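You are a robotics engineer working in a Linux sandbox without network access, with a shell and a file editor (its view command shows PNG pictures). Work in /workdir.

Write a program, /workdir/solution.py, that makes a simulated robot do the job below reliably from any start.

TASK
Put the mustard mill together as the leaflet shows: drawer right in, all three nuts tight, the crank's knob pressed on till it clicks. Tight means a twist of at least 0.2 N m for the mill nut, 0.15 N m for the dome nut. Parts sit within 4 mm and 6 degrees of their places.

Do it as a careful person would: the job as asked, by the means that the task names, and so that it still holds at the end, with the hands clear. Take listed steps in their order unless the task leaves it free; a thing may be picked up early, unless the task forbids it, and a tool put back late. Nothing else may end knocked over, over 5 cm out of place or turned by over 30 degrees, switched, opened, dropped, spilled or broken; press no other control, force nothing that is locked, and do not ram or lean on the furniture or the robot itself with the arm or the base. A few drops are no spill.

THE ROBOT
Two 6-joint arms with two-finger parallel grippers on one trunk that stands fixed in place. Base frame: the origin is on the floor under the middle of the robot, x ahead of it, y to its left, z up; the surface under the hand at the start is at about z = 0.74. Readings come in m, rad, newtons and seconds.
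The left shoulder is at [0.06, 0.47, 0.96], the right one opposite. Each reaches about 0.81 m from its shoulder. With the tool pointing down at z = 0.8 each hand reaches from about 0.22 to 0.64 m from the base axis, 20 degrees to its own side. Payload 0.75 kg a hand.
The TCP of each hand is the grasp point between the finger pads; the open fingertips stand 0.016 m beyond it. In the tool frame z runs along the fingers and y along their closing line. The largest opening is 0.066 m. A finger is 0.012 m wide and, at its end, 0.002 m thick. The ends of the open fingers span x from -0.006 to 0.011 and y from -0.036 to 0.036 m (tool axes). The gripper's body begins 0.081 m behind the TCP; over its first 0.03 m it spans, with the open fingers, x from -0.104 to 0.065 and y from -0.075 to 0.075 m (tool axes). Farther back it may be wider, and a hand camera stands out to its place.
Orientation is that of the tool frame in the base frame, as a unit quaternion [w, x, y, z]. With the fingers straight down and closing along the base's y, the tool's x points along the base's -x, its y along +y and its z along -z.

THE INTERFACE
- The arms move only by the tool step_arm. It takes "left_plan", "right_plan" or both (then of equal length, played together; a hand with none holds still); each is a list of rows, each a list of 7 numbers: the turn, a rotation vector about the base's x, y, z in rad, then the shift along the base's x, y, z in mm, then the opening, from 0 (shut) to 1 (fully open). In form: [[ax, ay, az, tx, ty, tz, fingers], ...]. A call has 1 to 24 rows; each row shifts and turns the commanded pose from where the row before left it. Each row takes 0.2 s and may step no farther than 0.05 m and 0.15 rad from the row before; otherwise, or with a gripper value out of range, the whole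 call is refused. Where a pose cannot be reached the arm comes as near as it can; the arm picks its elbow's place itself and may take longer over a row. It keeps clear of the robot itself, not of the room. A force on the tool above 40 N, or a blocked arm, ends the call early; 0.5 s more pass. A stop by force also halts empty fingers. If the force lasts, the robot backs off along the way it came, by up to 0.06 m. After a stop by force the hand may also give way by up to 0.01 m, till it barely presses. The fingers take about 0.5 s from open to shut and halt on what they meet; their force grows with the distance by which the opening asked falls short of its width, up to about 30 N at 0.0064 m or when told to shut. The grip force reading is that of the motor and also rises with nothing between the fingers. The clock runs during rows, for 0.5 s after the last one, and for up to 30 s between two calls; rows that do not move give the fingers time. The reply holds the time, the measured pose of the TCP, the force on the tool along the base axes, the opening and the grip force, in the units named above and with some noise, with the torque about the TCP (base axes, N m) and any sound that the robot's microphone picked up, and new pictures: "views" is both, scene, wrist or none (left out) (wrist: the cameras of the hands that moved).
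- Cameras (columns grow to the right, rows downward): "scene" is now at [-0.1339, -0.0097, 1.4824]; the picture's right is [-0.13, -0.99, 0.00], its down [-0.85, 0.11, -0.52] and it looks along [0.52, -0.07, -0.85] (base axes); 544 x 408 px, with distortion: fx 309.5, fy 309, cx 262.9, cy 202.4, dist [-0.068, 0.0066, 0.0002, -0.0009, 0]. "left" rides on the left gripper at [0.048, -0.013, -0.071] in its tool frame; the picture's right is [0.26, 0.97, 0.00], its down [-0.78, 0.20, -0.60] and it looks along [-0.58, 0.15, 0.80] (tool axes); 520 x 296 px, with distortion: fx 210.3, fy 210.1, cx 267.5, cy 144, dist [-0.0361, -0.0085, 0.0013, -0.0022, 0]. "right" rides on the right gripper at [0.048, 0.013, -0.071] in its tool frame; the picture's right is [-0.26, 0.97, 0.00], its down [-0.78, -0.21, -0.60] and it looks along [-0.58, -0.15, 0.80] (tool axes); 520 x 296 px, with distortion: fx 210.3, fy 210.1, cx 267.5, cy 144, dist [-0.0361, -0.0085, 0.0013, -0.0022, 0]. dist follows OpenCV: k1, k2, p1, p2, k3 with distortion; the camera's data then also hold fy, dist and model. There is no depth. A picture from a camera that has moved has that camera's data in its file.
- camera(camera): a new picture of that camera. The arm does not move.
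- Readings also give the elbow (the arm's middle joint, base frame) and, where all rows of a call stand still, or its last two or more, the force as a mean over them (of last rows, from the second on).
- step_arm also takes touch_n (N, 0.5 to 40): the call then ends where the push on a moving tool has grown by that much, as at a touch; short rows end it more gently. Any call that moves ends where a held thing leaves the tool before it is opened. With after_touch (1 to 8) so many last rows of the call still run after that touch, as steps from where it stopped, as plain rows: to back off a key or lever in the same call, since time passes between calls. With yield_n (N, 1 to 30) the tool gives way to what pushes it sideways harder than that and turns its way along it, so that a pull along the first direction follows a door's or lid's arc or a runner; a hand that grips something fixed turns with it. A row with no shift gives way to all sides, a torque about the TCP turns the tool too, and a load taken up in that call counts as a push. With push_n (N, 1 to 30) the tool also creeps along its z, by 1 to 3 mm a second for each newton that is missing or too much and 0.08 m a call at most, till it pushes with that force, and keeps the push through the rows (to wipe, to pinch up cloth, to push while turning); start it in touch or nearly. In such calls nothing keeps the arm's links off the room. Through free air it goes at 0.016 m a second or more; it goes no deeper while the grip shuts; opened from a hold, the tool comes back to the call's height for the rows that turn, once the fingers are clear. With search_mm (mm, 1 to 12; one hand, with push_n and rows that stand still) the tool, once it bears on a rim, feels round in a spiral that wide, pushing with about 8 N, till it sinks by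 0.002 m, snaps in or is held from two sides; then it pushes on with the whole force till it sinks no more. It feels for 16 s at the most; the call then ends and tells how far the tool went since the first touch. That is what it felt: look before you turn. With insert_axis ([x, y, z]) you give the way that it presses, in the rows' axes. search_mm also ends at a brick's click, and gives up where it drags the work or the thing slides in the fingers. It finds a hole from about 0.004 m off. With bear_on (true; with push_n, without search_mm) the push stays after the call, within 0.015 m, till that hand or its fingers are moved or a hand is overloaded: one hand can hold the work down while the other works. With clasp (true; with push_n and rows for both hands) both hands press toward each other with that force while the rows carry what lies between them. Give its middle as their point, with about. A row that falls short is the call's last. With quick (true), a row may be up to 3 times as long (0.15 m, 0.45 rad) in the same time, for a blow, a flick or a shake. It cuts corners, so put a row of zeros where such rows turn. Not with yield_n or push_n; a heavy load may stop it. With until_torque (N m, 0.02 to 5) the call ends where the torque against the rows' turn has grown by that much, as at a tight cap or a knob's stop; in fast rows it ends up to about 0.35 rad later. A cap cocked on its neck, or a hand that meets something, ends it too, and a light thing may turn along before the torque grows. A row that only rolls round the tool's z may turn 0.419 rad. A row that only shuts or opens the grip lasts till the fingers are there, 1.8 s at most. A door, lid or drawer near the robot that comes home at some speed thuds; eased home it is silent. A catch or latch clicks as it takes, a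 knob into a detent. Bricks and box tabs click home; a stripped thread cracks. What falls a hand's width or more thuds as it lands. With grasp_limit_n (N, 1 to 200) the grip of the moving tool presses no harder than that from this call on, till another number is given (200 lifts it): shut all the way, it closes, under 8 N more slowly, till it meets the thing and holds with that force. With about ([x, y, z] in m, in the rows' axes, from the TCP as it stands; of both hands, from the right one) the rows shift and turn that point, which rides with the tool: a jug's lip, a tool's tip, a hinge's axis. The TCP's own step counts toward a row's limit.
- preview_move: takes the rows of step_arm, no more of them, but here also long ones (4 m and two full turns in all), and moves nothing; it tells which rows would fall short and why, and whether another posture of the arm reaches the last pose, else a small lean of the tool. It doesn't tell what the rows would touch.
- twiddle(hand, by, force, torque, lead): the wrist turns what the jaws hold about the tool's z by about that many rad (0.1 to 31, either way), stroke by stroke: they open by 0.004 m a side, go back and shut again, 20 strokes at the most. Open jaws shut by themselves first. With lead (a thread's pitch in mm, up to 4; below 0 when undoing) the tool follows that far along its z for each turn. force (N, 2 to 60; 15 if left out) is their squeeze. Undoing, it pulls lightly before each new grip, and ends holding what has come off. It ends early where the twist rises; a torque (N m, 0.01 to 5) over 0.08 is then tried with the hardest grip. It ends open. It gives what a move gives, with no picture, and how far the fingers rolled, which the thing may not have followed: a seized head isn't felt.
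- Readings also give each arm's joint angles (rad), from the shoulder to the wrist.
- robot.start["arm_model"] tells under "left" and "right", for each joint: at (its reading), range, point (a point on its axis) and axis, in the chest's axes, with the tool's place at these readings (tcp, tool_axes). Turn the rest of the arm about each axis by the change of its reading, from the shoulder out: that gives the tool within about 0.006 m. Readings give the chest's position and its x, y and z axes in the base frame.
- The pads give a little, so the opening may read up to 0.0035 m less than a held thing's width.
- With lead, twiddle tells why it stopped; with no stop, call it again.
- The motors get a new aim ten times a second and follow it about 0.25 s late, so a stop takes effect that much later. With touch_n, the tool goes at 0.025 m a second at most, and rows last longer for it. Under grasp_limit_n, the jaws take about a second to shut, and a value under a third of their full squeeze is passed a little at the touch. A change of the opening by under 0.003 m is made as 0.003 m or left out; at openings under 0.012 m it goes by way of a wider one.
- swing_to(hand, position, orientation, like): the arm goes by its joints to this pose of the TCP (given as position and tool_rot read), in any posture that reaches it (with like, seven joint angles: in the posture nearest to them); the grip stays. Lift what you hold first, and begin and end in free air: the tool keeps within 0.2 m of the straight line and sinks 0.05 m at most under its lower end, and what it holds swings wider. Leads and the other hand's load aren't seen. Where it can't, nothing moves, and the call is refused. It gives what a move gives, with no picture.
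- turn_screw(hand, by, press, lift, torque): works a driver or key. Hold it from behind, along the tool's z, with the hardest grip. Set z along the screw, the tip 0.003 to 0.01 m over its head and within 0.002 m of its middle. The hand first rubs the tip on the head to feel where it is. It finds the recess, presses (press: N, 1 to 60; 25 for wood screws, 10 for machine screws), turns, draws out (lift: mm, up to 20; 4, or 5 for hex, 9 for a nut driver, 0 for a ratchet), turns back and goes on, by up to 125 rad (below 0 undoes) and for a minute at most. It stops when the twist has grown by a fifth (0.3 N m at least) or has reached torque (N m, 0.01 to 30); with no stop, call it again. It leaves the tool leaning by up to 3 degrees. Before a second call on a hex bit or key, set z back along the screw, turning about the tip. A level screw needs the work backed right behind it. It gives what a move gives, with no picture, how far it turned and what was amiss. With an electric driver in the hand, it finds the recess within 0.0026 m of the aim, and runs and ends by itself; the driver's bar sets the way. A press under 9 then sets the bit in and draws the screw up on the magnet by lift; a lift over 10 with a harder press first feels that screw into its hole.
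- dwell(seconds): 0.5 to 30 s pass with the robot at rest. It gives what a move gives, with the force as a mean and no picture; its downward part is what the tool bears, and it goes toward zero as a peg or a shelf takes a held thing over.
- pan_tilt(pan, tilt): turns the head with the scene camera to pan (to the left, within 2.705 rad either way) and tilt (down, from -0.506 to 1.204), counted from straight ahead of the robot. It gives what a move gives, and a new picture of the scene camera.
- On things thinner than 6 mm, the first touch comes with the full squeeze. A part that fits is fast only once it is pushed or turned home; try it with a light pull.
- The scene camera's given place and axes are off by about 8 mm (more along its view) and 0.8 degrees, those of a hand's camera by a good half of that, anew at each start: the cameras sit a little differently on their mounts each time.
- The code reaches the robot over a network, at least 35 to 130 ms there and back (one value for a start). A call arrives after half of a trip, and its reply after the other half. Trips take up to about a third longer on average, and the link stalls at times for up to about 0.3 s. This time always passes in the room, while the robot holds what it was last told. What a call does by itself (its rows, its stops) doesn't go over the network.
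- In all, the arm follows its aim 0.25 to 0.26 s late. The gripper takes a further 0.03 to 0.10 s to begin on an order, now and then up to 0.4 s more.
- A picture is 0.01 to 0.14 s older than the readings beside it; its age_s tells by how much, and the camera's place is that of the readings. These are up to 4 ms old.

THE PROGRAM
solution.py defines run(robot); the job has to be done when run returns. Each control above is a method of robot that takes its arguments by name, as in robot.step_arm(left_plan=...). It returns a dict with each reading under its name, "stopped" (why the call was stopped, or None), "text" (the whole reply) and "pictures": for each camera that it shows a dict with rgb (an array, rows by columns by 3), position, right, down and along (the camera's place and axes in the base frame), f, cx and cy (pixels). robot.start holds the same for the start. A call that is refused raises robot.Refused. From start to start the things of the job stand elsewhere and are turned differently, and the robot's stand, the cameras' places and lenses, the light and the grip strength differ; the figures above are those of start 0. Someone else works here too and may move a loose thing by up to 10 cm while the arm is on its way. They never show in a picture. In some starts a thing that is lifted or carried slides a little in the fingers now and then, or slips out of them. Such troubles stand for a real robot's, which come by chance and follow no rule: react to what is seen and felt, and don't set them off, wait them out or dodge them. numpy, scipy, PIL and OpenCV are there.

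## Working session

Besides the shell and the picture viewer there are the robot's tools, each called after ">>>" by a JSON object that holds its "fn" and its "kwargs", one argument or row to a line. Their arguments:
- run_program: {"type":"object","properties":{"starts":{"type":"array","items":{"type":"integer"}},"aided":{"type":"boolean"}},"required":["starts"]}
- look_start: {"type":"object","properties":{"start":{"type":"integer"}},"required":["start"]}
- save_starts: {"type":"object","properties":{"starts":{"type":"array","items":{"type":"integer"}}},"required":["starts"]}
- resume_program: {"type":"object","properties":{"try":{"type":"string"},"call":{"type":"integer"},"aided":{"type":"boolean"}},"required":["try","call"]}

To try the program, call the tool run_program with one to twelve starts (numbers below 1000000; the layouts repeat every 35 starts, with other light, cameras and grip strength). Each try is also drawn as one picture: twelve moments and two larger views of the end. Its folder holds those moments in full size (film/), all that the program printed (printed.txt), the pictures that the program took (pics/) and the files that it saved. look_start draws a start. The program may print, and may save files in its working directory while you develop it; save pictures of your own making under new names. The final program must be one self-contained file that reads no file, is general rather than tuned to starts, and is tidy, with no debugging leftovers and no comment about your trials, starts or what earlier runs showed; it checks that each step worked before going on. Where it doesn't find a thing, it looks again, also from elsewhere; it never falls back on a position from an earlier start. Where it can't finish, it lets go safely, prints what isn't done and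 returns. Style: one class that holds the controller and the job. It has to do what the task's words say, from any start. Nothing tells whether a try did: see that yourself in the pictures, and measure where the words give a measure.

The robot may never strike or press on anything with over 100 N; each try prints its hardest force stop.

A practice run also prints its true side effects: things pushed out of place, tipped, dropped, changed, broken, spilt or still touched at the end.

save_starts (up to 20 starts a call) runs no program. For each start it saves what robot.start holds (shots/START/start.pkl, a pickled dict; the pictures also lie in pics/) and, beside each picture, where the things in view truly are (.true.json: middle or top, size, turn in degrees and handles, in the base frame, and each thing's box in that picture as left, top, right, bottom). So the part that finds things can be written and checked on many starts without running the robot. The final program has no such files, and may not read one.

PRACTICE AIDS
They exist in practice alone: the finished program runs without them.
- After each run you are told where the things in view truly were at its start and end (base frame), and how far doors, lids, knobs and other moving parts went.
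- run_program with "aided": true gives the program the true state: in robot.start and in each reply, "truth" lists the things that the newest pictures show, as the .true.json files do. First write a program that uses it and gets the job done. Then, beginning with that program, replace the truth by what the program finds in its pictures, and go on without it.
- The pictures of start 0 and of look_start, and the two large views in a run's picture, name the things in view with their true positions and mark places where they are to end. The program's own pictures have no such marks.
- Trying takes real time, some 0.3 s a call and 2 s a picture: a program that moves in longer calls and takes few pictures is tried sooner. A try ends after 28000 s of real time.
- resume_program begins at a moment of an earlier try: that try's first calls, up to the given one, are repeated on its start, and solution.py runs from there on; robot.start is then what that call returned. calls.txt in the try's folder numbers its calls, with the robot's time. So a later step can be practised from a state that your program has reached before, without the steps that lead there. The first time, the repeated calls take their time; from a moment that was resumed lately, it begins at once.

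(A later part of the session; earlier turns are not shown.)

```bash
cd /workdir && cat src/g_handle.py
```

```text
    # ------------------------------------------------------------ choosing holds

    def burden(self, hand, stations, obstacles, bound=np.inf):
        """How hard it is for the hand to take up these (tool pose, opening); infinite if it can't within the bound."""
        postures = [self.joints_to(hand, tool) for tool, _ in stations]
        cost, rooms = max(map(strain, postures)), np.full(2, np.inf)
        for joints, (_, opening) in zip(postures, stations):
            if cost >= bound or rooms.min() < 1.5:
                return np.inf
            rooms = np.minimum(rooms, self.clearance(hand, joints, gripper(round(opening)), obstacles))
        return cost + 4 * np.exp((1.5 - rooms) / 3).sum() if rooms.min() >= 1.5 else np.inf

    def easiest(self, hand, options, stations_of, obstacles):
        """Of several tool poses the index of the one whose stations are easiest, and its burden."""
        strains = [strain(self.joints_to(hand, tool)) for tool in options]
        best, least = None, np.inf
        for i in np.argsort(strains):
            if strains[i] < least:
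                cost = self.burden(hand, stations_of(options[i]), obstacles, least)
                best, least = (i, cost) if cost < least else (best, least)
        return best, least

    def takings(self, name, lying_at, obstacles, among=None):
        """For each (hand, number of the hold) that can pick the part up: the burden, and the hold on the part."""
        kind_, found = kind_of(name), {}
        lying_at = raised(lying_at, max(-gap(GROUND, apply(inverse(self.where('board')) @ lying_at, kind_.skin)), 0))
        for hand, number in itertools.product(HANDS, range(len(kind_.holds))) if among is None else among:
            hold = kind_.holds[number]
            if np.linalg.norm(kind_.skin - apply(hold.tool, self.arms[hand].lens), axis=1).min() < 20:
                continue  # the camera would touch the part
            twins, opening = [twin @ hold.tool for twin in kind_.twins], min(hold.width + OPEN_TO_TAKE, WIDEST)
            best, cost = self.easiest(hand, [lying_at @ tool for tool in twins], lambda tool: [
                *((backed(tool, back), opening) for back in (0, 15, STANDOFF)), (raised(tool, 25), opening)], obstacles)
            if best is not None:
                found[hand, number] = cost + hold.cost + 3 * self.tried[name, hand, number], twins[best]
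        return found

    def placings(self, name, step, obstacles, among=None):
        """For each (hand, number of the hold) that can bring the part to a seat of the step: the burden and seat."""
        kind_, found, far = kind_of(name), {}, step.clear + HOVER
        seats = [seat @ twin for seat in step.seats for twin in kind_.twins[:len(SPINS)]]
        lane = [pose(out * step.way) for out in np.linspace(far, 0, int(far / 25) + 1, endpoint=False)]
        lane += [pose(rotation=turn(Z, side * 0.7 * step.twist)) for side in (1, -1) if step.twist > 5]
        for hand, number in itertools.product(HANDS, range(len(kind_.holds))) if among is None else among:
            hold = kind_.holds[number]
            opening = min(hold.width + OPEN_TO_LEAVE, WIDEST)
            best, cost = self.easiest(hand, [seat @ hold.tool for seat in seats], lambda tool: [
                *((backed(tool, back), opening) for back in (0, 15, 30, STANDOFF)),
                *((out @ tool, hold.width) for out in lane)], obstacles)
            if best is not None and (hold.firm or not step.gates):
                found[hand, number] = cost, seats[best]
        return found

    def best_carry(self, name, takings, placings, step):
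        return cheapest(Carry(takings[key][0] + cost, name, *key, takings[key][1], seat, step)
                        for key, (cost, seat) in placings.items() if key in takings)

    def free_places(self, name, rest, obstacles):
        """Steps that set a part down on the board where it is in nothing's way; those in reach of both hands first."""
        kind_, (solids, points), board = kind_of(name), obstacles, self.where('board')
        xs, ys = range(BOARD[0] + 30, BOARD[1] - 30, 30), range(-300, 301, 30)
        spots = apply(board, list(itertools.product(xs, ys, [0])))
        room = cKDTree(points * (1, 1, 0)).query(spots)[0]
        if 'drawer' not in [name, *self.fitted]:
            room[np.abs(spots[:, 1]) < 120] = 0
        if name == 'cone' and rest[2, 2] > 0.9 and np.linalg.norm(self.offset(name, board @ CONE_STAND)) > 10:
            yield Step([board @ CONE_STAND], Z, 6, (6,), on='board')
        sideways = np.abs(spots[:, 1] - self.where('base')[1, 3])
        for i in np.argsort(sideways / 4 + spots[:, 0] / 8 - np.minimum(room, 70)):
            for yaw in range(0, 360 // len(kind_.twins), 30) if rest[2, 2] > 0.9 else range(0, 360, 45):
                seat = pose(spots[i], turn(Z, yaw)) @ rest
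                part = apply(seat, kind_.skin)
                if room[i] > 25 and gap(solids, part) > 8 and (apply(inverse(board), part)[:, 0] > BOARD[0]).all() and (
                        cKDTree(part[::5]).query(points[::3], distance_upper_bound=15)[0] > 15).all():
                    yield Step([seat], on='board')

    def plan_aside(self, name, takings, onward, obstacles):
        """The best carry to a free place where an onward hold can take the part, with the cost of both; or None."""
        for rest in kind_of(name).rests[:1 if self.where(name)[2, 2] > 0.9 else 2]:
            options = []
            for step in itertools.islice(self.free_places(name, rest, obstacles), 150):
                further = self.takings(name, step.seats[0], obstacles, onward)
                carry = further and self.best_carry(name, takings, self.placings(name, step, obstacles, takings), step)
                if carry:
                    rest_of_way = min(cost + onward[key][0] for key, (cost, _) in further.items())
                    options.append(carry._replace(cost=carry.cost + rest_of_way))
                if len(options) == 6 or options and step.gates:
                    break
            if options:
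                return cheapest(options)
        return None

    def step_for(self, name):
        """The part's step in the mill's frame, less the seat that its like has taken."""
        step, under = STEPS[sort_of(name)], np.eye(4)
        if step.on == 'crank' and 'crank' in self.fitted:
            under = pose(CRANK_Z * Z, turn(Z, self.crank_heading()))
        taken = [self.where(other)[:3, 3] for other in self.fitted if other != name and sort_of(other) == sort_of(name)]
        return step._replace(seats=[under @ seat for seat in step.seats
                                    if all(np.linalg.norm(seat[:3, 3] - at) > 40 for at in taken)])

    def in_lane(self, name, step, other):
        """Whether another part stands where this one has to pass on its way to the seat."""
        swept = [apply(pose(out * step.way) @ step.seats[0], kind_of(name).skin)
                 for out in np.linspace(0, step.clear + HOVER, 9)]
        return cKDTree(np.concatenate(swept)).query(apply(self.where(other), kind_of(other).skin))[0].min() < 10

    def plan(self, name):
        """The next carry: of the part to its seat, else to where it can be held better, else of what is in its way."""
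        step, place = self.step_for(name), self.where(name)
        loose = sorted(self.parts - {name, *self.fitted}, key=lambda other: min(
            np.linalg.norm(self.offset(other, m)) for m in (place, pose(step.clear * step.way) @ step.seats[0])))
        blocking = [other for other in loose if self.in_lane(name, step, other)]
        near = [other for other in loose if other not in blocking][:4]
        for without in (blocking + more for more in [[], *([other] for other in near), near[:2], near]):
            obstacles = self.obstacles(but=[name, *without])
            takings, placings = self.takings(name, place, obstacles), self.placings(name, step, obstacles)
            carry = self.best_carry(name, takings, placings, step)
            if takings and placings and (not carry or carry.cost > 7):
                carry = cheapest([carry, self.plan_aside(name, takings, placings, obstacles)])
            if carry and not without:
                return carry
            for other in without if carry else []:
                obstacles = self.obstacles(but=[other])
                onward = self.placings(other, self.step_for(other), obstacles)
                carry = self.plan_aside(other, self.takings(other, self.where(other), obstacles), onward, obstacles)
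                if carry:
                    return carry._replace(cost=carry.cost + 20)
        return None

    # ------------------------------------------------------------ picking and placing

    def offset(self, name, seat):
        return self.where(name)[:3, 3] - seat[:3, 3]

    def shortfall(self, name):
        """How far a part is from the nearest of its seats, along its way and across it."""
        step = self.step_for(name)
        offset = min((self.offset(name, seat) for seat in step.seats), key=np.linalg.norm)
        return offset @ step.way, np.linalg.norm(np.cross(offset, step.way))

    def tool_for(self, hand, part):
        """The tool's pose that gives the held part this pose."""
        return part @ inverse(self.poses[self.arms[hand].load])

    def way_out(self, name):
        """The step that would bring a part to where it is now: by its own way if it is in the mill, else from above."""
        step, (along, across) = STEPS[sort_of(name)], self.shortfall(name)
        if across < 9 and -15 < along < step.clear + 5:
            return Step([self.where(name)], step.way, step.clear - along)
        return Step([self.where(name)], Z, 14)

    def lift(self, hand):
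        step = self.way_out(self.arms[hand].load)
        self.slide(hand, pose((step.clear + HOVER) * step.way) @ self.where(hand), free=False)

    def pick(self, carry):
        """Closes in on the part by sight, grips it and lifts it."""
        name, hand, arm, hold = carry.name, carry.hand, self.arms[carry.hand], kind_of(carry.name).holds[carry.number]
        arm.opening = min(hold.width + OPEN_TO_TAKE, WIDEST)
        self.travel(hand, backed(self.where(name) @ carry.taken, STANDOFF))
        upright = pose(kind_of(name).middle, self.where(name)[:3, :3].T)
        self.loosen(name, doubt_of(upright, (0.5, 0.5, 2), (1.5, 1.5, 0.5)))
        for back in (22, 0):
            if name not in self.look(hand, name):
                raise RuntimeError(f'the {name} is not where it was')
            if not back:
                self.slide(hand, backed(self.where(name) @ carry.taken, 5))
            self.steer(hand, backed(self.where(name) @ carry.taken, back), 1.5 if back else 0.7)
        if not self.grip(hand, hold.width):
            raise RuntimeError(f'the grip missed the {name}')
        slip = inverse(self.where(hand)) @ self.where(name) @ carry.taken
        slip[1, 3] = 0
        self.believe(name, hand, slip @ inverse(hold.tool), adjoint(hold.tool) @ GRIPPED @ adjoint(hold.tool).T)
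        arm.load, arm.grip = name, self.width(hand)
        arm.way_back, arm.took_at, arm.returns = self.way_out(name), self.where(hand), 0
        self.lift(hand)
        if name not in self.look(hand):
            raise RuntimeError(f'the {name} is not seen in the hand')

    def post(self, hand, target, across, lean=55, back=90, tools=()):
        """Posts a free hand where its camera sees the target across a direction, clear of the other's tool poses."""
        obstacles, best, least = self.obstacles(hand=OTHER[hand], tools=tools), None, np.inf
        for azimuth, steeper, farther in itertools.product(range(-180, 180, 15), (25, 10, -5, -20), (0, 40, 80)):
            tool = backed(pose(target, aimed(azimuth, lean - steeper)), back + farther)
            joints, eye = self.joints_to(hand, tool), (tool @ self.poses[hand + ' camera'])[:3, 3]
            cost = strain(joints) + (farther + abs(steeper)) / 40 + 5 * (unit(across) @ unit(target - eye)) ** 2
            if cost < least and min(self.clearance(hand, joints, gripper(WIDEST), obstacles)) > 30 and (
                    (1 - cast(obstacles[0], eye, (target - eye)[None])[0][0]) * np.linalg.norm(target - eye) < 60):
                best, least = tool, cost
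        if best is not None:
            self.arms[hand].opening = WIDEST
            self.travel(hand, best)
        return best is not None

    def kept_up(self, seat, step):
        """A seat as it is now: one on the crank swings along with that."""
        return pose(apply(self.where('crank'), (CRANK_ARM, 0, 10)), seat[:3, :3]) if step.on == 'crank' else seat

    def pass_gate(self, name, seat, step, gate, before, watcher):
        """Brings the held part past a gate; where it catches, it feels round for the way in, backs off and tries again.

        Each try starts at another twist, as the shaft may turn along with a crank that bears on it.
        """
        hand, way, across = self.parents[name], step.way, np.cross(Y, step.way)
        depth = max(gate - 6, -2)

        def tool(out, aside, phase):
            twist = pose(rotation=turn(Z, step.twist * np.sin(phase)))
            return self.tool_for(hand, pose(out * way + aside[0] * Y + aside[1] * across) @ seat @ twist)

        for attempt in range(9):
            aside, phase = level(137.5 * attempt) * np.sqrt(max(attempt - 1, 0)), (0, -0.68, 0.68)[attempt % 3]
            for out, camera in ((8, hand), (5, watcher), (2.5, None)):
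                if camera:
                    self.look(camera, *[name] * (camera != hand), *['crank'] * (step.on == 'crank'))
                    seat = self.kept_up(seat, step)
                self.slide(hand, tool(min(gate + out, before), aside, phase), 5, free=before > gate + 20)
                if angle_between(self.where(name)[:3, 2], Z) > 5:
                    raise RuntimeError(f'the {name} lies awry in the hand')
            self.slide(hand, tool(depth, aside, phase), 3, free=False)
            if self.offset(name, seat) @ way > (gate + max(depth, 0)) / 2:
                shares = np.linspace(0, 1, 18 + step.twist)[1:]
                self.follow(hand, [tool(depth, aside + 1.6 * np.sin(np.pi * s) * level(40 * i), phase + 2 * np.pi * s)
                                   for i, s in enumerate(shares)], free=False)
            if self.offset(name, seat) @ way < (gate + max(depth, 0)) / 2:
                return
            self.slide(hand, tool(min(gate + 13, before), aside, phase), 5, free=False)
        raise RuntimeError(f'the {name} does not go in')

    def place(self, hand, seat, step):
        """Takes the held part to its seat, the other hand watching where it has to fit; gives the hands that see it."""
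        name, watcher, before = self.arms[hand].load, hand, np.inf
        self.travel(hand, self.tool_for(hand, pose((step.clear + HOVER) * step.way) @ seat))
        if step.gates:
            tools = [self.tool_for(hand, seat @ pose(rotation=turn(Z, side * step.twist))) for side in (1, -1)]
            target = seat[:3, 3] + (step.gates[-1] + 5) * step.way
            if self.post(OTHER[hand], target, target - self.where(hand + ' camera')[:3, 3],
                         tools=tools + [backed(tools[0], STANDOFF)]):
                watcher = OTHER[hand]
                self.look(watcher, name)
        self.look(hand)
        if step.clear > max(step.gates, default=0) + 5:
            self.steer(hand, self.tool_for(hand, pose((step.clear + 5) * step.way) @ seat), 1.0)
        for gate in step.gates:
            self.pass_gate(name, seat, step, gate, before, watcher)
            before = gate - 1
        for out in [3] * (before > 7) + [-2]:
            self.slide(hand, self.tool_for(hand, pose(out * step.way) @ self.kept_up(seat, step)), free=False)
        return sorted({hand, watcher})

    def draw_back(self, hand, opening):
        self.set_opening(hand, opening)
        self.slide(hand, backed(self.where(hand), STANDOFF), free=False)

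    def let_go(self, hand, on):
        """Opens the fingers a little and draws them back; the part stays on the thing named."""
        arm, name = self.arms[hand], self.arms[hand].load
        self.believe(name, on, inverse(self.where(on)) @ self.where(name),
                     doubt_of(pose(kind_of(name).middle), 1.5, 1.2))
        arm.load = None
        self.draw_back(hand, self.width(hand) + OPEN_TO_LEAVE + 1.5)

    def move(self, carry):
        """Carries a part, and looks whether it has come to rest as planned."""
        name, hand = carry.name, carry.hand
        self.travel(OTHER[hand])
        self.unsure = name
        self.tried[name, hand, carry.number] += 1
        self.pick(carry)
        cameras = self.place(hand, carry.seat, carry.step)
        self.let_go(hand, carry.step.on)
        if name == 'crank' and carry.step.on == 'mill':
            self.believe(name, 'mill', self.where(name) @ CRANK_DROOP, 3 * CRANK_PLAY + doubt_of(np.eye(4), 0, 1))
        if not [camera for camera in cameras
                if name in self.look(camera, name) and (name != 'crank' or self.crank_looks_red())]:
            raise RuntimeError(f'the {name} is not where it was put')
        self.unsure = None
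```

```bash
cd /workdir && cat src/i_find.py src/j_job.py
```

```text
    # ------------------------------------------------------------ finding the mill and the parts

    def find_mill(self):
        """Finds the board and the leaflet with the head's camera, then the mill on the board with each hand's."""
        for hand in HANDS:
            self.take_command(hand)
            self.travel(hand)
        for pan, tilt in ((-0.1, 0.85), (-0.4, 0.95), (0.3, 0.95), (0.0, 0.65)):
            picture = picture_of(self.call('pan_tilt', pan=pan, tilt=tilt)['pictures']['scene'])
            board_, contrast = white_sheet(picture, inverse(picture.given), BOARD_TOP,
                                           lattice(range(300, 720, 7), range(-380, 380, 7), [748]), range(-15, 16, 3))
            if contrast > 0.25:
                break
        else:
            raise RuntimeError('the work board is not to be seen')
        doubt = adjoint(board_) @ doubt_of(np.eye(4), (0.3, 0.3, 2), (12, 12, 4)) @ adjoint(board_).T
        self.believe('base', 'board', inverse(board_), doubt)
        self.believe('scene camera', 'base', picture.given, doubt_of(np.eye(4), 0.6, (5, 5, 8)))
        for name in ('board', 'mill'):
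            self.observe('scene', picture, name)
        view, places = inverse(self.where('scene camera')), lattice(range(170, 320, 5), range(-200, 200, 5), [0])
        self.leaflet = moved(LEAFLET, white_sheet(picture, view, SHEET, places, range(-20, 21, 2))[0])
        for hand in HANDS:
            sightings = (seen for seen in self.survey([hand], MILL_SKIN[::40] * (1.2, 1.2, 1), 6, 0) if 'mill' in seen)
            if len(list(itertools.islice(sightings, 2))) < 2:
                raise RuntimeError(f"the {hand} hand's camera does not find the mill")

    def survey(self, hands, spots, most, enough):
        """Takes pictures from above, each of most of the spots not well seen so far; yields what each showed."""
        solids, options = self.obstacles()[0], []
        places = lattice(range(-280, 121, 80), range(-400, 401, 80), [190])
        places += self.chance.uniform(-20, 20, 3) * (1, 1, 0)
        for hand, place, azimuth, lean in itertools.product(hands, places, range(0, 360, 30), (0, 25)):
            tool = pose(place, aimed(azimuth, lean))
            camera, cost = tool @ self.poses[hand + ' camera'], strain(self.joints_to(hand, tool))
            if cost < 2.5:
                rays = spots - camera[:3, 3]
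                ahead = rays @ camera[:3, :3]
                shown = (np.abs(ahead[:, :2]) < ahead[:, 2:] * (1.15, 0.62)).all(1)
                shown &= cast(moved(fingers(WIDEST, grow=3), tool), camera[:3, 3], rays)[0] > 1
                nearness = np.minimum(300 / np.linalg.norm(rays, axis=1), 1)
                options.append((hand, tool, shown * nearness ** 3 * (1 - cost / 10)))
        wanted = np.where(ground_under(spots)[:, 2] < 0, 0.5, 1)
        while options and most:
            hand, tool, worth = options.pop(np.argmax([worth @ wanted for _, _, worth in options]))
            if worth @ wanted < enough:
                return
            if self.burden(hand, [(backed(tool, -25), WIDEST)], self.obstacles()) == np.inf:
                continue
            with_other_hand = self.obstacles(hand=OTHER[hand])
            if min(self.clearance(hand, self.joints_to(hand, tool), gripper(WIDEST), with_other_hand)) < 60:
                self.travel(OTHER[hand])
            self.arms[hand].opening = WIDEST
            self.travel(hand, tool)
            seen = self.look(hand)
            eye = self.where(hand + ' camera')[:3, 3]
            rays = spots - eye
            wanted = wanted * (1 - 0.7 * worth * ((1 - cast(solids, eye, rays)[0]) * np.linalg.norm(rays, axis=1) < 25))
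            options = [option for option in options if apart(option[1], tool)[0] > 90]
            most -= 1
            yield seen

    def lie_of(self, name):
        """A part's pose over the board."""
        return inverse(self.where('board')) @ self.where(name)

    def best_find(self, name, guesses, studies, sway=None):
        furniture, sort = moved(self.furniture([name]), inverse(self.where('board'))), sort_of(name)
        sways = [sway or (10 if sort == 'crank' or 0.1 < abs(m[2, 2]) < 0.9 else 0.5) for m in guesses]
        finds = [refined(sort, m, tilt, studies, furniture) for m, tilt in zip(guesses, sways)]
        sole = moved(UNDER_SOLE, inverse(self.where('board')))
        finds = [find if gap(sole, apply(find.pose, kind_of(name).skin)) > 0 else find._replace(score=0)
                 for find in finds]
        self.note_finds(name, finds)
        return max(finds, key=lambda find: find.score, default=Find(0, None, None))

    def search(self, names, region, lasts):
        """Surveys a region and takes each part to be where it fits best, the plain cases first; gives the scores."""
        spots = lattice(np.arange(*region[:2], 35) + 10, np.arange(*region[2:], 35) + 10, [10])
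        views = [self.view for _ in self.survey(HANDS, spots, 16, 4)]
        studies, scores = [study_of(view, moved(self.furniture(), inverse(self.where('board')))) for view in views], {}
        for least, name in itertools.product((0.9, 0.5), names):
            if name not in scores and studies:
                guesses = [lasts[name]] if name in lasts else []
                guesses += itertools.islice(proposals(sort_of(name), studies, region), 7)
                find = self.best_find(name, guesses, studies)
                if find.score > least:
                    scores[name] = find.score
                    self.parts.add(name)
                    self.believe(name, 'board', find.pose, find.doubt + doubt_of(pose(kind_of(name).middle), 1, 1))
                    for study in studies:
                        take_in(study, moved(bare(kind_of(name).shape), find.pose))
        return scores

    def inspect(self, name):
        """Looks closely at a part from two sides and settles how it lies; tells whether it is there."""
        middle, m, views = kind_of(name).middle, self.lie_of(name), []
        target, across = apply(self.where(name), middle), m[:3, 1]
        for _ in range(2):
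            for hand in sorted(HANDS, key=lambda hand: np.linalg.norm(self.where(hand + ' shoulder')[:3, 3] - target)):
                self.travel(OTHER[hand])
                if self.post(hand, target, across, 25, 50):
                    self.look(hand)
                    views.append(self.view)
                    across = (target - self.where(hand + ' camera')[:3, 3]) * (1, 1, 0)
                    break
        if not views:
            return True
        studies = [study_of(view, moved(self.furniture([name]), inverse(self.where('board')))) for view in views]
        flat = m @ turned_about(middle, turn_between(Z, m[2, :3])) if m[2, 2] > 0.8 else m
        guesses = [m, flat] + [flat @ turned_about(middle, turn(axis, 15)) for axis in (X, -X, Y, -Y)]
        finds = [self.best_find(name, guesses, studies, 6)]
        if name == 'knob' and m[2, 2] < 0.8:
            finds.append(self.best_find(name, [finds[0].pose @ turned_about(middle, turn(Y, 180))], studies, 6))
            self.note('HOLE', [(f.score, hole_shown(f.pose, views)) for f in finds])
            finds.sort(key=lambda find: -find.score - 3 * hole_shown(find.pose, views))
        find = self.best_find(name, [finds[0].pose], studies, 3)
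        if find.score > 0.7:
            self.believe(name, 'board', find.pose, find.doubt + doubt_of(pose(middle), 1, 1))
        return find.score > 0.7

    def find_parts(self):
        """Searches for missing parts: round where they were last, then all over the table and from other places."""
        lasts = {name: self.lie_of(name) for name in PARTS if name in self.poses}
        for attempt in range(5):
            missing, region = [name for name in PARTS if name not in self.parts], SEARCHED
            if not missing:
                return
            if attempt < 2 and all(name in self.poses for name in missing):
                places = np.array([apply(lasts.get(name, self.lie_of(name)), kind_of(name).middle)[:2]
                                   for name in missing])
                region = np.stack([places.min(0) - 125, places.max(0) + 125], 1).ravel()
            for name, score in self.search(missing, region, lasts).items():
                plain = score > 1 and name not in ('crank', 'bridge') and abs(self.poses[name][2, 2]) > 0.99
                if not plain and not self.inspect(name):
                    self.parts.remove(name)
        if len(self.parts) < len(PARTS):
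            raise RuntimeError(f"the {' and the '.join(sorted(set(PARTS) - self.parts))} cannot be found")

    # ------------------------------------------------------------ the job

    def seated(self, name):
        """Whether a part is on its seat; a nut, anywhere on its thread; the crank droops till its nut is on."""
        along, across = self.shortfall(name)
        deepest = -12 if sort_of(name) in THREADS else -4
        highest, tilt = (6.5, 22) if name == 'crank' else (3.5, 16 if sort_of(name) in TURNING else 6)
        return deepest < along < highest and across < 4 and angle_between(self.where(name)[:3, 2], Z) < tilt

    def secure(self, name):
        """Takes a seated part to be one with the mill, and screws or presses it home if it needs that."""
        if name not in self.fitted:
            step, m = self.step_for(name), self.where(name)
            seat = min(step.seats, key=lambda seat: np.linalg.norm(self.offset(name, seat)))[:3, 3]
            place = (*seat[:2], m[2, 3]) if sort_of(name) in TURNING else m[:3, 3] * (1, 1, 0) + seat * Z
            m = pose(place, m[:3, :3] if name == 'crank' else turn_between(m[:3, 2], Z) @ m[:3, :3])
            self.believe(name, step.on, inverse(self.where(step.on)) @ m, doubt_of(np.eye(4), 0.3, (0.5, 0.5, 0.5)))
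            self.fitted.append(name)
        if sort_of(name) == 'mill nut':
            self.tighten(name, HANDS)
        elif name == 'dome nut':
            self.lead_crank(CRANK_HELD, ['left'])
            self.tighten(name, ['right'])
            self.believe('crank', 'mill', pose(CRANK_Z * Z, turn(Z, self.crank_heading())),
                         doubt_of(np.eye(4), 0.5, 0.3))
            self.draw_back('left', 40)
        elif name == 'knob' and not self.clicked():
            self.press_knob()
        self.done.append(name)

    def put_on(self, sort):
        """Carries parts till all of this sort are home."""
        for _ in range(10):
            names = [name for name in PARTS if sort_of(name) == sort and name not in self.done]
            if not names:
                return
            self.find_parts()
            seated = [name for name in names if name in self.fitted or self.seated(name)]
            if seated:
                self.secure(seated[0])
                continue
            carry = cheapest(self.plan(name) for name in names)
            if not carry:
                self.unsure = names[0]
                raise RuntimeError(f'no hand can bring the {sort} to its place')
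            self.sounds.clear()
            self.move(carry)
        raise RuntimeError(f'the {sort} does not stay in its place')

    def put_back(self, hand):
        """Returns a held part as it lay, else as it now lies in the hand; at last it is let down where it is."""
        arm, name = self.arms[hand], self.arms[hand].load
        arm.returns += 1
        if arm.returns > 3:
            solids = join(self.obstacles(but=[name])[0], moved(GROUND, self.where('board')))
            part = apply(self.where(name), kind_of(name).skin)
            drop = next((drop for drop in range(0, 300, 2) if gap(solids, part - drop * Z) < 1), 0)
            self.take_command(hand)
            with contextlib.suppress(RuntimeError):
                self.slide(hand, raised(self.where(hand), -drop), free=False)
        else:
            seat, as_held = arm.way_back.seats[0], arm.took_at @ self.poses[name]
            if arm.returns > 1 or strain(self.joints_to(hand, self.tool_for(hand, seat))) == np.inf:
                seat = raised(as_held, lowest(name, seat) - lowest(name, as_held))
            self.lift(hand)
            self.take_command(hand)
            self.place(hand, seat, arm.way_back)
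        self.let_go(hand, 'board')

    def recover(self):
        """Gets both hands out of what they were at. A part still held goes back; the one in question is sought anew."""
        self.call('dwell', seconds=1)
        for hand in sorted(HANDS, key=lambda hand: bool(self.arms[hand].load)):
            arm = self.arms[hand]
            if arm.load and self.width(hand) > max(arm.grip - 4, arm.grip / 2):
                self.put_back(hand)
            elif arm.load:
                name, arm.load = arm.load, None
                self.believe(name, 'board', raised(self.lie_of(name), -lowest(name, self.lie_of(name))), np.eye(6))
                self.draw_back(hand, arm.grip + OPEN_TO_LEAVE)
            elif min(self.clearance(hand, arm.joints, gripper(round(self.width(hand))), self.obstacles())) < 20:
                self.draw_back(hand, max(self.width(hand) + OPEN_TO_LEAVE, arm.opening))
            self.take_command(hand)
            self.travel(hand)
            self.take_command(hand)
        self.parts.discard(self.unsure)
        self.fitted, self.unsure = [name for name in self.fitted if name in self.parts], None

    def persist(self, action, *arguments):
        """Tries a step of the job again after each trouble."""
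        for attempt in range(10):
            try:
                if attempt:
                    self.recover()
                return action(*arguments)
            except Exception as trouble:
                print(f'Trouble: {trouble}.')
                self.note('TROUBLE', trouble)
        raise RuntimeError('the trouble lasts')

    def assemble(self):
        try:
            self.persist(self.find_mill)
            for sort in STEPS:
                if sort == 'knob':
                    self.persist(self.point_crank)
                self.persist(self.put_on, sort)
            self.persist(self.point_crank)
            print('The mustard mill is put together.')
        except RuntimeError as trouble:
            undone = [name for name in PARTS if name not in self.done] or ['turning the crank as the leaflet shows it']
            print(f"Stopped, as {trouble}. Not done: {', '.join(undone)}.")
        with contextlib.suppress(RuntimeError):
            self.persist(self.recover)

    def note(self, *a, **k):
        pass

    def note_finds(self, *a, **k):
        pass


def run(robot):
    MillAssembler(robot).assemble()
```

```bash
cd /workdir && cat src/e_belief.py src/f_motion.py
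```

```text
# ---------------------------------------------------------------- the controller and the job

SLACK = doubt_of(np.eye(4), 0.25, 0.7)
GRIPPED, SLIPPED = doubt_of(pose(PAD), (0.6, 0.8, 0.8), (0.7, 0.25, 0.7)), doubt_of(pose(PAD), (1.5, 7, 2), (4, 0.5, 4))
SHOVED, BOARD_RIM = doubt_of(np.eye(4), (0.01, 0.01, 3), (7, 7, 0.01)), outline(rectangle(*BOARD), 0, spacing=8)
CRANK_PLAY, CRANK_SWING = doubt_of(pose(5 * Z), (1, 3, 4), 0.05), doubt_of(np.eye(4), (0.2, 0.3, 4), 0.05)
CRANK_DROOP = turned_about(7 * X, turn(Y, 9))
TURNING = ('mill nut', 'crank', 'dome nut', 'knob')
STANDOFF, HOVER, OPEN_TO_TAKE, OPEN_TO_LEAVE = 50, 16, 18, 8
# The hold of this number lies on the part as taken at the pick, and as listed on the twin that goes to the seat.
Carry = namedtuple('Carry', 'cost name hand number taken seat step')


def sort_of(name):
    return name.rstrip(' 12')


def kind_of(name):
    return KINDS[sort_of(name)]


def cheapest(carries):
    return min(filter(None, carries), key=lambda carry: carry.cost, default=None)


def raised(m, by):
    return pose(by * Z) @ m


def lowest(name, m):
    """The height of a part's lowest point at this pose."""
    return apply(m, kind_of(name).skin)[:, 2].min()


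def backed(tool, by):
    return tool @ pose(-by * Z)


class MillAssembler:
    """Keeps one belief about arms, cameras and parts in the mill's frame, and does the job by it."""

    def __init__(self, robot):
        self.robot, self.readings = robot, dict(robot.start)
        self.parents, self.poses, self.slots, self.doubt = {}, {}, {}, np.zeros((0, 0))
        self.parts, self.fitted, self.done, self.arms, self.leaflet = set(), [], [], {}, NOTHING
        self.view, self.unsure, self.tried, self.sounds = None, None, Counter(), []
        self.chance = np.random.default_rng(0)
        self.believe('mill', None, np.eye(4), 0)
        self.believe('board', None, np.eye(4), 0.02 * SHOVED)
        self.believe('base', 'board', np.eye(4), 0)
        for hand in HANDS:
            joints = self.read_joints(hand)
            mount = inverse(pose(SHOULDERS[hand]) @ tool_at(joints)) @ picture_of(robot.start['pictures'][hand]).given
            self.arms[hand] = SimpleNamespace(
                joints=joints, offsets=np.zeros(6), aim=tool_at(joints), opening=WIDEST, sides=np.zeros(6),
                lens=mount[:3, 3], load=None, grip=None, way_back=None, took_at=None, returns=0)
            self.believe(hand + ' shoulder', 'base', pose(SHOULDERS[hand]), doubt_of(np.eye(4), 0.3, 3))
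            self.believe(hand + ' joints', hand + ' shoulder', tool_at(joints),
                         np.diag(np.radians([1, 0.7, 0.9, 2.5, 1.5, 2.5]) ** 2))
            self.believe(hand, hand + ' joints', np.eye(4), SLACK)
            self.believe(hand + ' camera', hand, mount, doubt_of(np.eye(4), (0.3, 0.5, 0.5), (3, 3, 7)))

    # ------------------------------------------------------------ the belief: a tree of poses with one covariance

    def believe(self, name, parent, m, doubt):
        """Sets a pose in its parent's frame anew, with a doubt that is unrelated to the others."""
        if name not in self.slots:
            self.slots[name] = slice(len(self.doubt), len(self.doubt) + 6)
            self.doubt = np.pad(self.doubt, (0, 6))
        slot = self.slots[name]
        self.doubt[slot] = self.doubt[:, slot] = 0
        self.doubt[slot, slot] = doubt
        self.parents[name], self.poses[name] = parent, m

    def loosen(self, name, doubt):
        self.doubt[self.slots[name], self.slots[name]] += doubt

    def where(self, name):
        return np.eye(4) if name is None else self.where(self.parents[name]) @ self.poses[name]

    def slopes(self, name):
        """How a pose in the mill's frame moves with each entry of the belief."""
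        if name is None:
            return np.zeros((6, len(self.doubt)))
        slopes = self.slopes(self.parents[name])
        if name.endswith(' joints'):
            arm = self.arms[name.split()[0]]
            own = adjoint(self.where(self.parents[name])) @ joint_motions(joint_frames(arm.joints + arm.offsets))
        else:
            own = adjoint(self.where(name))
        slopes[:, self.slots[name]] += own
        return slopes

    def correct(self, change):
        for name, slot in self.slots.items():
            if name.endswith(' joints'):
                arm = self.arms[name.split()[0]]
                arm.offsets += change[slot]
                self.poses[name] = tool_at(arm.joints + arm.offsets)
            else:
                self.poses[name] = self.poses[name] @ pose_of(change[slot])

    def read_joints(self, hand):
        w, x, y, z = self.readings[hand + '_tool_rot']
        tool = pose(np.array(self.readings[hand + '_position']) * 1000 - SHOULDERS[hand],
                    Rotation.from_quat([x, y, z, w]).as_matrix())
        angles = np.delete(self.readings[hand + '_joint angles'], 2) * SENSE[hand]
        joints = joints_for(tool, angles)
        return angles if joints is None else joints

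    def width(self, hand):
        return self.readings[hand + '_gripper_width'] * 1000

    def call(self, control, **arguments):
        """Calls a control and takes in its readings. What no calibration explains fades as a hand moves on."""
        reply = getattr(self.robot, control)(**arguments)
        self.readings.update(reply)
        self.sounds.append(str(reply.get('heard')))
        for hand, arm in self.arms.items():
            arm.joints = self.read_joints(hand)
            tool, slot = tool_at(arm.joints + arm.offsets), self.slots[hand]
            kept = np.exp(-np.dot(apart(tool, self.poses[hand + ' joints']), (1, 3)) / 200)
            self.poses[hand + ' joints'], self.poses[hand] = tool, pose_of(kept * motion_of(self.poses[hand]))
            self.doubt[slot] *= kept
            self.doubt[:, slot] *= kept
            self.loosen(hand, (1 - kept ** 2) * SLACK)
        return reply

    # ------------------------------------------------------------ looking

    def snap(self, camera):
        return picture_of(self.call('camera', camera=camera)['pictures'][camera])

    def members(self, name, but):
        """The parts that are looked for as one with a thing: with the mill, those that sit still on it."""
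        return [part for part in self.fitted if name == 'mill' and sort_of(part) not in TURNING and part not in but]

    def shape_of(self, name, but=()):
        if name == 'mill':
            return join(MILL, *(moved(kind_of(part).shape, self.where(part)) for part in self.members(name, but)))
        if name in HANDS:
            return fingers(self.width(name), BLACK)
        return BOARD_RIM if name == 'board' else kind_of(name).shape

    def furniture(self, but=()):
        """The solids of the table, of all that is on it, and of the robot's trunk."""
        shapes = [moved(bare(kind_of(name).shape), self.where(name)) for name in sorted(self.parts - set(but))]
        shapes += [moved(bare(join(moved(GROUND, pose(-3 * Z)), FIXTURES, self.leaflet)), self.where('board'))]
        return join(*shapes, moved(bare(TRUNK), self.where('base')), *[bare(MILL)] * ('mill' not in but))

    def hands_in_view(self, camera, but=()):
        shapes = {hand: fingers(self.width(hand), grow=0.7) if hand == camera else gripper(round(self.width(hand)))
                  for hand in HANDS}
        return join(*(moved(bare(shape), self.where(hand)) for hand, shape in shapes.items() if hand not in but))

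    def scenery(self, camera, but):
        """The solids that may hide or back a thing, in the camera's frame."""
        return [moved(join(self.furniture(but), self.hands_in_view(camera, but)),
                      inverse(self.where(camera + ' camera')))]

    def measure(self, camera, picture, name, but=()):
        """Fits a thing's shape to the picture; gives the fit and the change that it asks of the belief."""
        to_camera = inverse(self.where(camera + ' camera'))
        expected = to_camera @ self.where(name)
        slopes = adjoint(to_camera) @ (self.slopes(name) - self.slopes(camera + ' camera'))
        middle = kind_of(name).middle if name in self.parts else TOP * Z * (name == 'mill')
        doubt = slopes @ self.doubt @ slopes.T + doubt_of(expected @ pose(middle), 0.12, 0.2)
        found = fit(picture, self.shape_of(name, but), expected, doubt,
                    self.scenery(camera, [name, *self.members(name, but)]))
        gain = np.linalg.solve(doubt, slopes @ self.doubt).T
        return found, gain @ motion_of(found.view @ inverse(expected)), gain @ (doubt - found.doubt) @ gain.T

    def observe(self, camera, picture, name, but=()):
        """Corrects the belief by where the picture shows the thing; tells whether it does show it.

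        Where a held part or the mill is found better by taking it to have slipped, it has.
        """
        best = self.measure(camera, picture, name, but)
        held = self.parents[name] in HANDS
        if held or name == 'mill' and best[0].match < 0.65 and best[0].count >= 40:
            carry, kept = adjoint(inverse(self.poses[name])), self.doubt.copy()
            self.loosen(*((name, carry @ SLIPPED @ carry.T) if held else ('board', SHOVED)))
            slipped = self.measure(camera, picture, name, but)
            if slipped[0].match > max(best[0].match + 0.1, 0.45 if held else 0.6):
                best = slipped
            else:
                self.doubt = kept
        found, change, learned = best
        if found.match < 0.45 or found.count < 12:
            return False
        self.correct(change)
        self.doubt -= (learned + learned.T) / 2
        return True

    def look(self, hand, *names):
        """Takes a picture and measures what the hand holds, the mill and the things named; gives those seen."""
        picture = self.snap(hand)
        if 'crank' in names and 'crank' in self.fitted:
            self.loosen('crank', CRANK_SWING if 'dome nut' in self.done else CRANK_PLAY)
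        seen = {name for name in (self.arms[hand].load or hand, 'mill', 'board', *names)
                if self.observe(hand, picture, name, names)}
        over = inverse(self.where('board'))
        self.view = View(picture, over @ self.where(hand + ' camera'), moved(self.hands_in_view(hand), over))
        return seen

    # ------------------------------------------------------------ moving

    def joints_to(self, hand, tool, near=PARKED, may_lean=False):
        """The joint readings at which the tool truly has this pose, or if it may lean, the nearest one in reach."""
        tool = inverse(self.where(hand + ' shoulder')) @ tool @ inverse(self.poses[hand])
        joints = joints_for(within_reach(tool, self.tip(hand)) if may_lean else tool, near)
        return None if joints is None else joints - self.arms[hand].offsets

    def take_command(self, hand):
        """Makes the arm's aim known, by sending it to where it is."""
        self.arms[hand].aim = tool_at(self.arms[hand].joints)
        with contextlib.suppress(self.robot.Refused):
            self.call('swing_to', hand=hand, position=self.readings[hand + '_position'],
                      orientation=self.readings[hand + '_tool_rot'], like=self.readings[hand + '_joint angles'])

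    def send(self, hand, aims):
        arm, rows = self.arms[hand], []
        for aim in aims:
            count = int(max(np.divide(apart(aim, arm.aim), (48, 8)))) + 1
            change = np.concatenate([vector_of(aim[:3, :3] @ arm.aim[:3, :3].T), aim[:3, 3] - arm.aim[:3, 3]])
            rows += [[*change / count, arm.opening / WIDEST]] * count
            arm.aim = aim
        for part in np.array_split(np.array(rows), -(-len(rows) // 24)):
            reply = self.call('step_arm', **{hand + '_plan': part.tolist()})
            if reply['stopped'] or 'out of reach' in reply['text']:
                arm.aim = tool_at(arm.joints)
                if not arm.load and 'left the tool' in reply['text']:
                    return  # the fingers slid round a tight nut
                raise RuntimeError(f"the {hand} arm {reply['stopped'] or 'fell short'}")

    def drive(self, hand, path, free=True, force=(0, 0, 0)):
        """Leads the joints along a path, aiming each beyond it by what it sags and sticks, and by what the force takes.

        Slight turns of the aim are left out, as the wrist follows them roughly.
        Where the arm ends in free air tells its true aim.
        """
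        arm, aims = self.arms[hand], [self.arms[hand].aim]
        last, load_kg = arm.joints.copy(), kind_of(arm.load).kg if arm.load else 0
        for joints in path:
            frames = joint_frames(joints)
            wanted = joints + joint_torques(frames, frames[-1][:3, 3], force) / STIFFNESS
            moving = np.abs(wanted - last) > LEAST_TURN
            arm.sides[moving], last[moving] = np.sign(wanted - last)[moving], wanted[moving]
            sag, band = joint_play(frames, load_kg)
            aims.append(tool_at(wanted - sag + arm.sides * band))
            if apart(*aims[-2:])[1] < 0.4:
                aims[-1][:3, :3] = aims[-2][:3, :3]
        self.send(hand, aims[1:])
        if free:
            arm.aim = between(arm.aim, tool_at(arm.joints - sag + arm.sides * band), 0.7)
        elif np.linalg.norm(self.where(hand)[:2, 3]) < 120:
            self.loosen('board', 0.001 * SHOVED)
        if arm.load:
            carry = adjoint(inverse(self.poses[arm.load]))
            self.loosen(arm.load, 0.05 * carry @ GRIPPED @ carry.T)

    def follow(self, hand, tools, **options):
        path = [self.arms[hand].joints]
        for tool in tools:
            path.append(self.joints_to(hand, tool, path[-1], may_lean=True))
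            if path[-1] is None:
                raise RuntimeError(f'the {hand} arm is out of reach')
        self.drive(hand, path[1:], **options)

    def tip(self, hand):
        """The point of the tool's frame that has to be exact: the foot of what it holds, or else the pads' middle."""
        load = self.arms[hand].load
        return self.poses[load][:3, 3] if load else PAD

    def slide(self, hand, tool, pace=8.0, leeway=0.7, **options):
        """Moves the tip straight to where this tool pose has it, about pace a row; skips turns within the leeway."""
        start = self.where(hand)
        if apart(start, tool)[1] < leeway:
            tool = pose(apply(tool, self.tip(hand)) - apply(start, self.tip(hand))) @ start
        count = int(1.3 * max(apart(start, tool)) / pace) + 1
        self.follow(hand, [between(start, tool, np.sin(np.pi / 2 * (i + 1) / count)) for i in range(count)], **options)

    def steer(self, hand, tool, within):
        """Slides to a pose in free air till the tip is within a distance, or one for each axis; asks less each try."""
        for leniency in (0, 0, 0.2, 0.5, 0.9, 1.5, 3, 3):
            miss = apply(tool, self.tip(hand)) - apply(self.where(hand), self.tip(hand))
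            if np.linalg.norm(miss / np.add(within, leniency)) < 1:
                return
            self.slide(hand, tool)
        raise RuntimeError(f'something holds the {hand} hand back')

    def set_opening(self, hand, opening):
        """Sets the fingers, and waits till they are there or have shut on something."""
        arm = self.arms[hand]
        arm.opening = float(np.clip(opening, 0, WIDEST))
        for _ in range(3):
            self.send(hand, [arm.aim])
            wider = self.width(hand) - arm.opening
            if abs(wider) < 2.5 or wider > 0 and self.readings[hand + '_gripper_force'] > 15:
                return

    def grip(self, hand, width):
        """Shuts the fingers; tells whether they hold something of this width."""
        for _ in range(3):
            self.set_opening(hand, 0)
            if self.width(hand) < width + 2.5:
                break
        return -4.5 < self.width(hand) - width < 2.5

    def obstacles(self, but=(), hand=None, tools=()):
        """The solids and surface points of all that stands about, and of a hand where it is and at further poses."""
        names = [name for name in sorted(self.parts) if name not in but and self.parents[name] != OTHER.get(hand, '')]
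        board, trunk = self.where('board'), moved(TRUNK, self.where('base'))
        solids = [bare(MILL), moved(bare(join(FIXTURES, self.leaflet)), board), bare(trunk)]
        solids += [moved(bare(kind_of(name).shape), self.where(name)) for name in names]
        points = [MILL_SKIN, apply(board, FIXTURES_SKIN), apply(board, self.leaflet.points), trunk.points]
        points += [apply(self.where(name), kind_of(name).skin) for name in names]
        for tool in [self.where(hand), *tools] if hand else []:
            solids.append(moved(bare(gripper(round(self.width(hand)))), tool))
            points.append(apply(tool, hand_skin(round(self.width(hand)))))
        return join(*solids), np.concatenate(points)

    def clearance(self, hand, joints, body, obstacles):
        """How far the hand's body and its forearm stay from the ground, and from all else."""
        frames = self.where(hand + ' shoulder') @ np.array(joint_frames(joints + self.arms[hand].offsets))
        tool, (solids, points) = frames[-1] @ self.poses[hand], obstacles
        corners, near = apply(tool, body.points), apply(inverse(tool), points)
        near = near[(np.abs(near - (-20, 0, -55)) < (130, 100, 200)).all(1)]
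        forearm = gap(FOREARM_SOLID, apply(inverse(frames[3]), points[::3]))
        ground = gap(GROUND, apply(inverse(self.where('board')), corners))
        return ground, min(gap(body, near), gap(solids, corners), forearm)

    def route(self, hand, goal):
        """Postures on a clear way to the goal's joints: straight, else drawn back or arched, else roundabout."""
        arm, obstacles = self.arms[hand], self.obstacles(hand=OTHER[hand])
        body = gripper(round(max(arm.opening, self.width(hand))))
        if arm.load:
            points = apply(self.poses[arm.load], kind_of(arm.load).skin)
            spread = unit(np.array(list(itertools.product((-1, 0, 1), repeat=3))))
            body = join(body, solid(points[np.unique((points @ spread.T).argmax(0))]))
        ends = [min(self.clearance(hand, q, body, obstacles)) for q in (arm.joints, goal)]
        chance, arch = np.random.default_rng(0), np.array([0, -1, 0, 0, 0.5, 0])
        for attempt in range(200):
            back, shares = ((0, (0, 1)), (0, (0.3, 0.7)), (60, (0, 1)))[attempt % 3]
            first, last = (drawn_back(q, back) for q in (arm.joints, goal))
            stops = [first + s * (last - first) + 0.06 * min(attempt // 3, 8) * arch for s in shares]
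            if attempt > 26:
                stops = [q + chance.normal(0, (0.2, 0.15, 0.3, 0.2, 0.2, 0.3)) for q in stops]
            way = [arm.joints, first, *stops, last, goal]
            path = joint_path(way, 12.0)
            slope = 2 * np.arange(len(path)) - 1.5
            wanted = np.minimum(np.minimum(ends[0] + slope, ends[1] + slope[::-1]), 20)
            if all((LIMITS[:, 0] < q).all() and (q < LIMITS[:, 1]).all() and q[2] > 0.33 for q in stops) and all(
                    min(self.clearance(hand, path[i], body, obstacles)) > wanted[i]
                    for i in chance.permutation(len(path))):
                return way
        raise RuntimeError(f'the {hand} arm has no clear way')

    def travel(self, hand, tool=None):
        """Takes the hand on a clear way to a tool pose, or to its parking place.

        An arm that falls short just as its wrist passes through straight sets out once more from there.
        """
        goal = PARKED if tool is None else self.joints_to(hand, tool, may_lean=True)
        if tool is None and np.abs(self.arms[hand].joints - PARKED).max() < 0.1:
            return
        if goal is None:
            raise RuntimeError(f'the {hand} arm is out of reach')
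        for last_try in (False, True):
            path = joint_path(self.route(hand, goal), 28.0, eased=True)
            try:
                return self.drive(hand, path[1:])
            except RuntimeError:
                if last_try or self.readings['stopped'] or abs(self.arms[hand].joints[4]) > 0.15:
                    raise
            self.take_command(hand)
```

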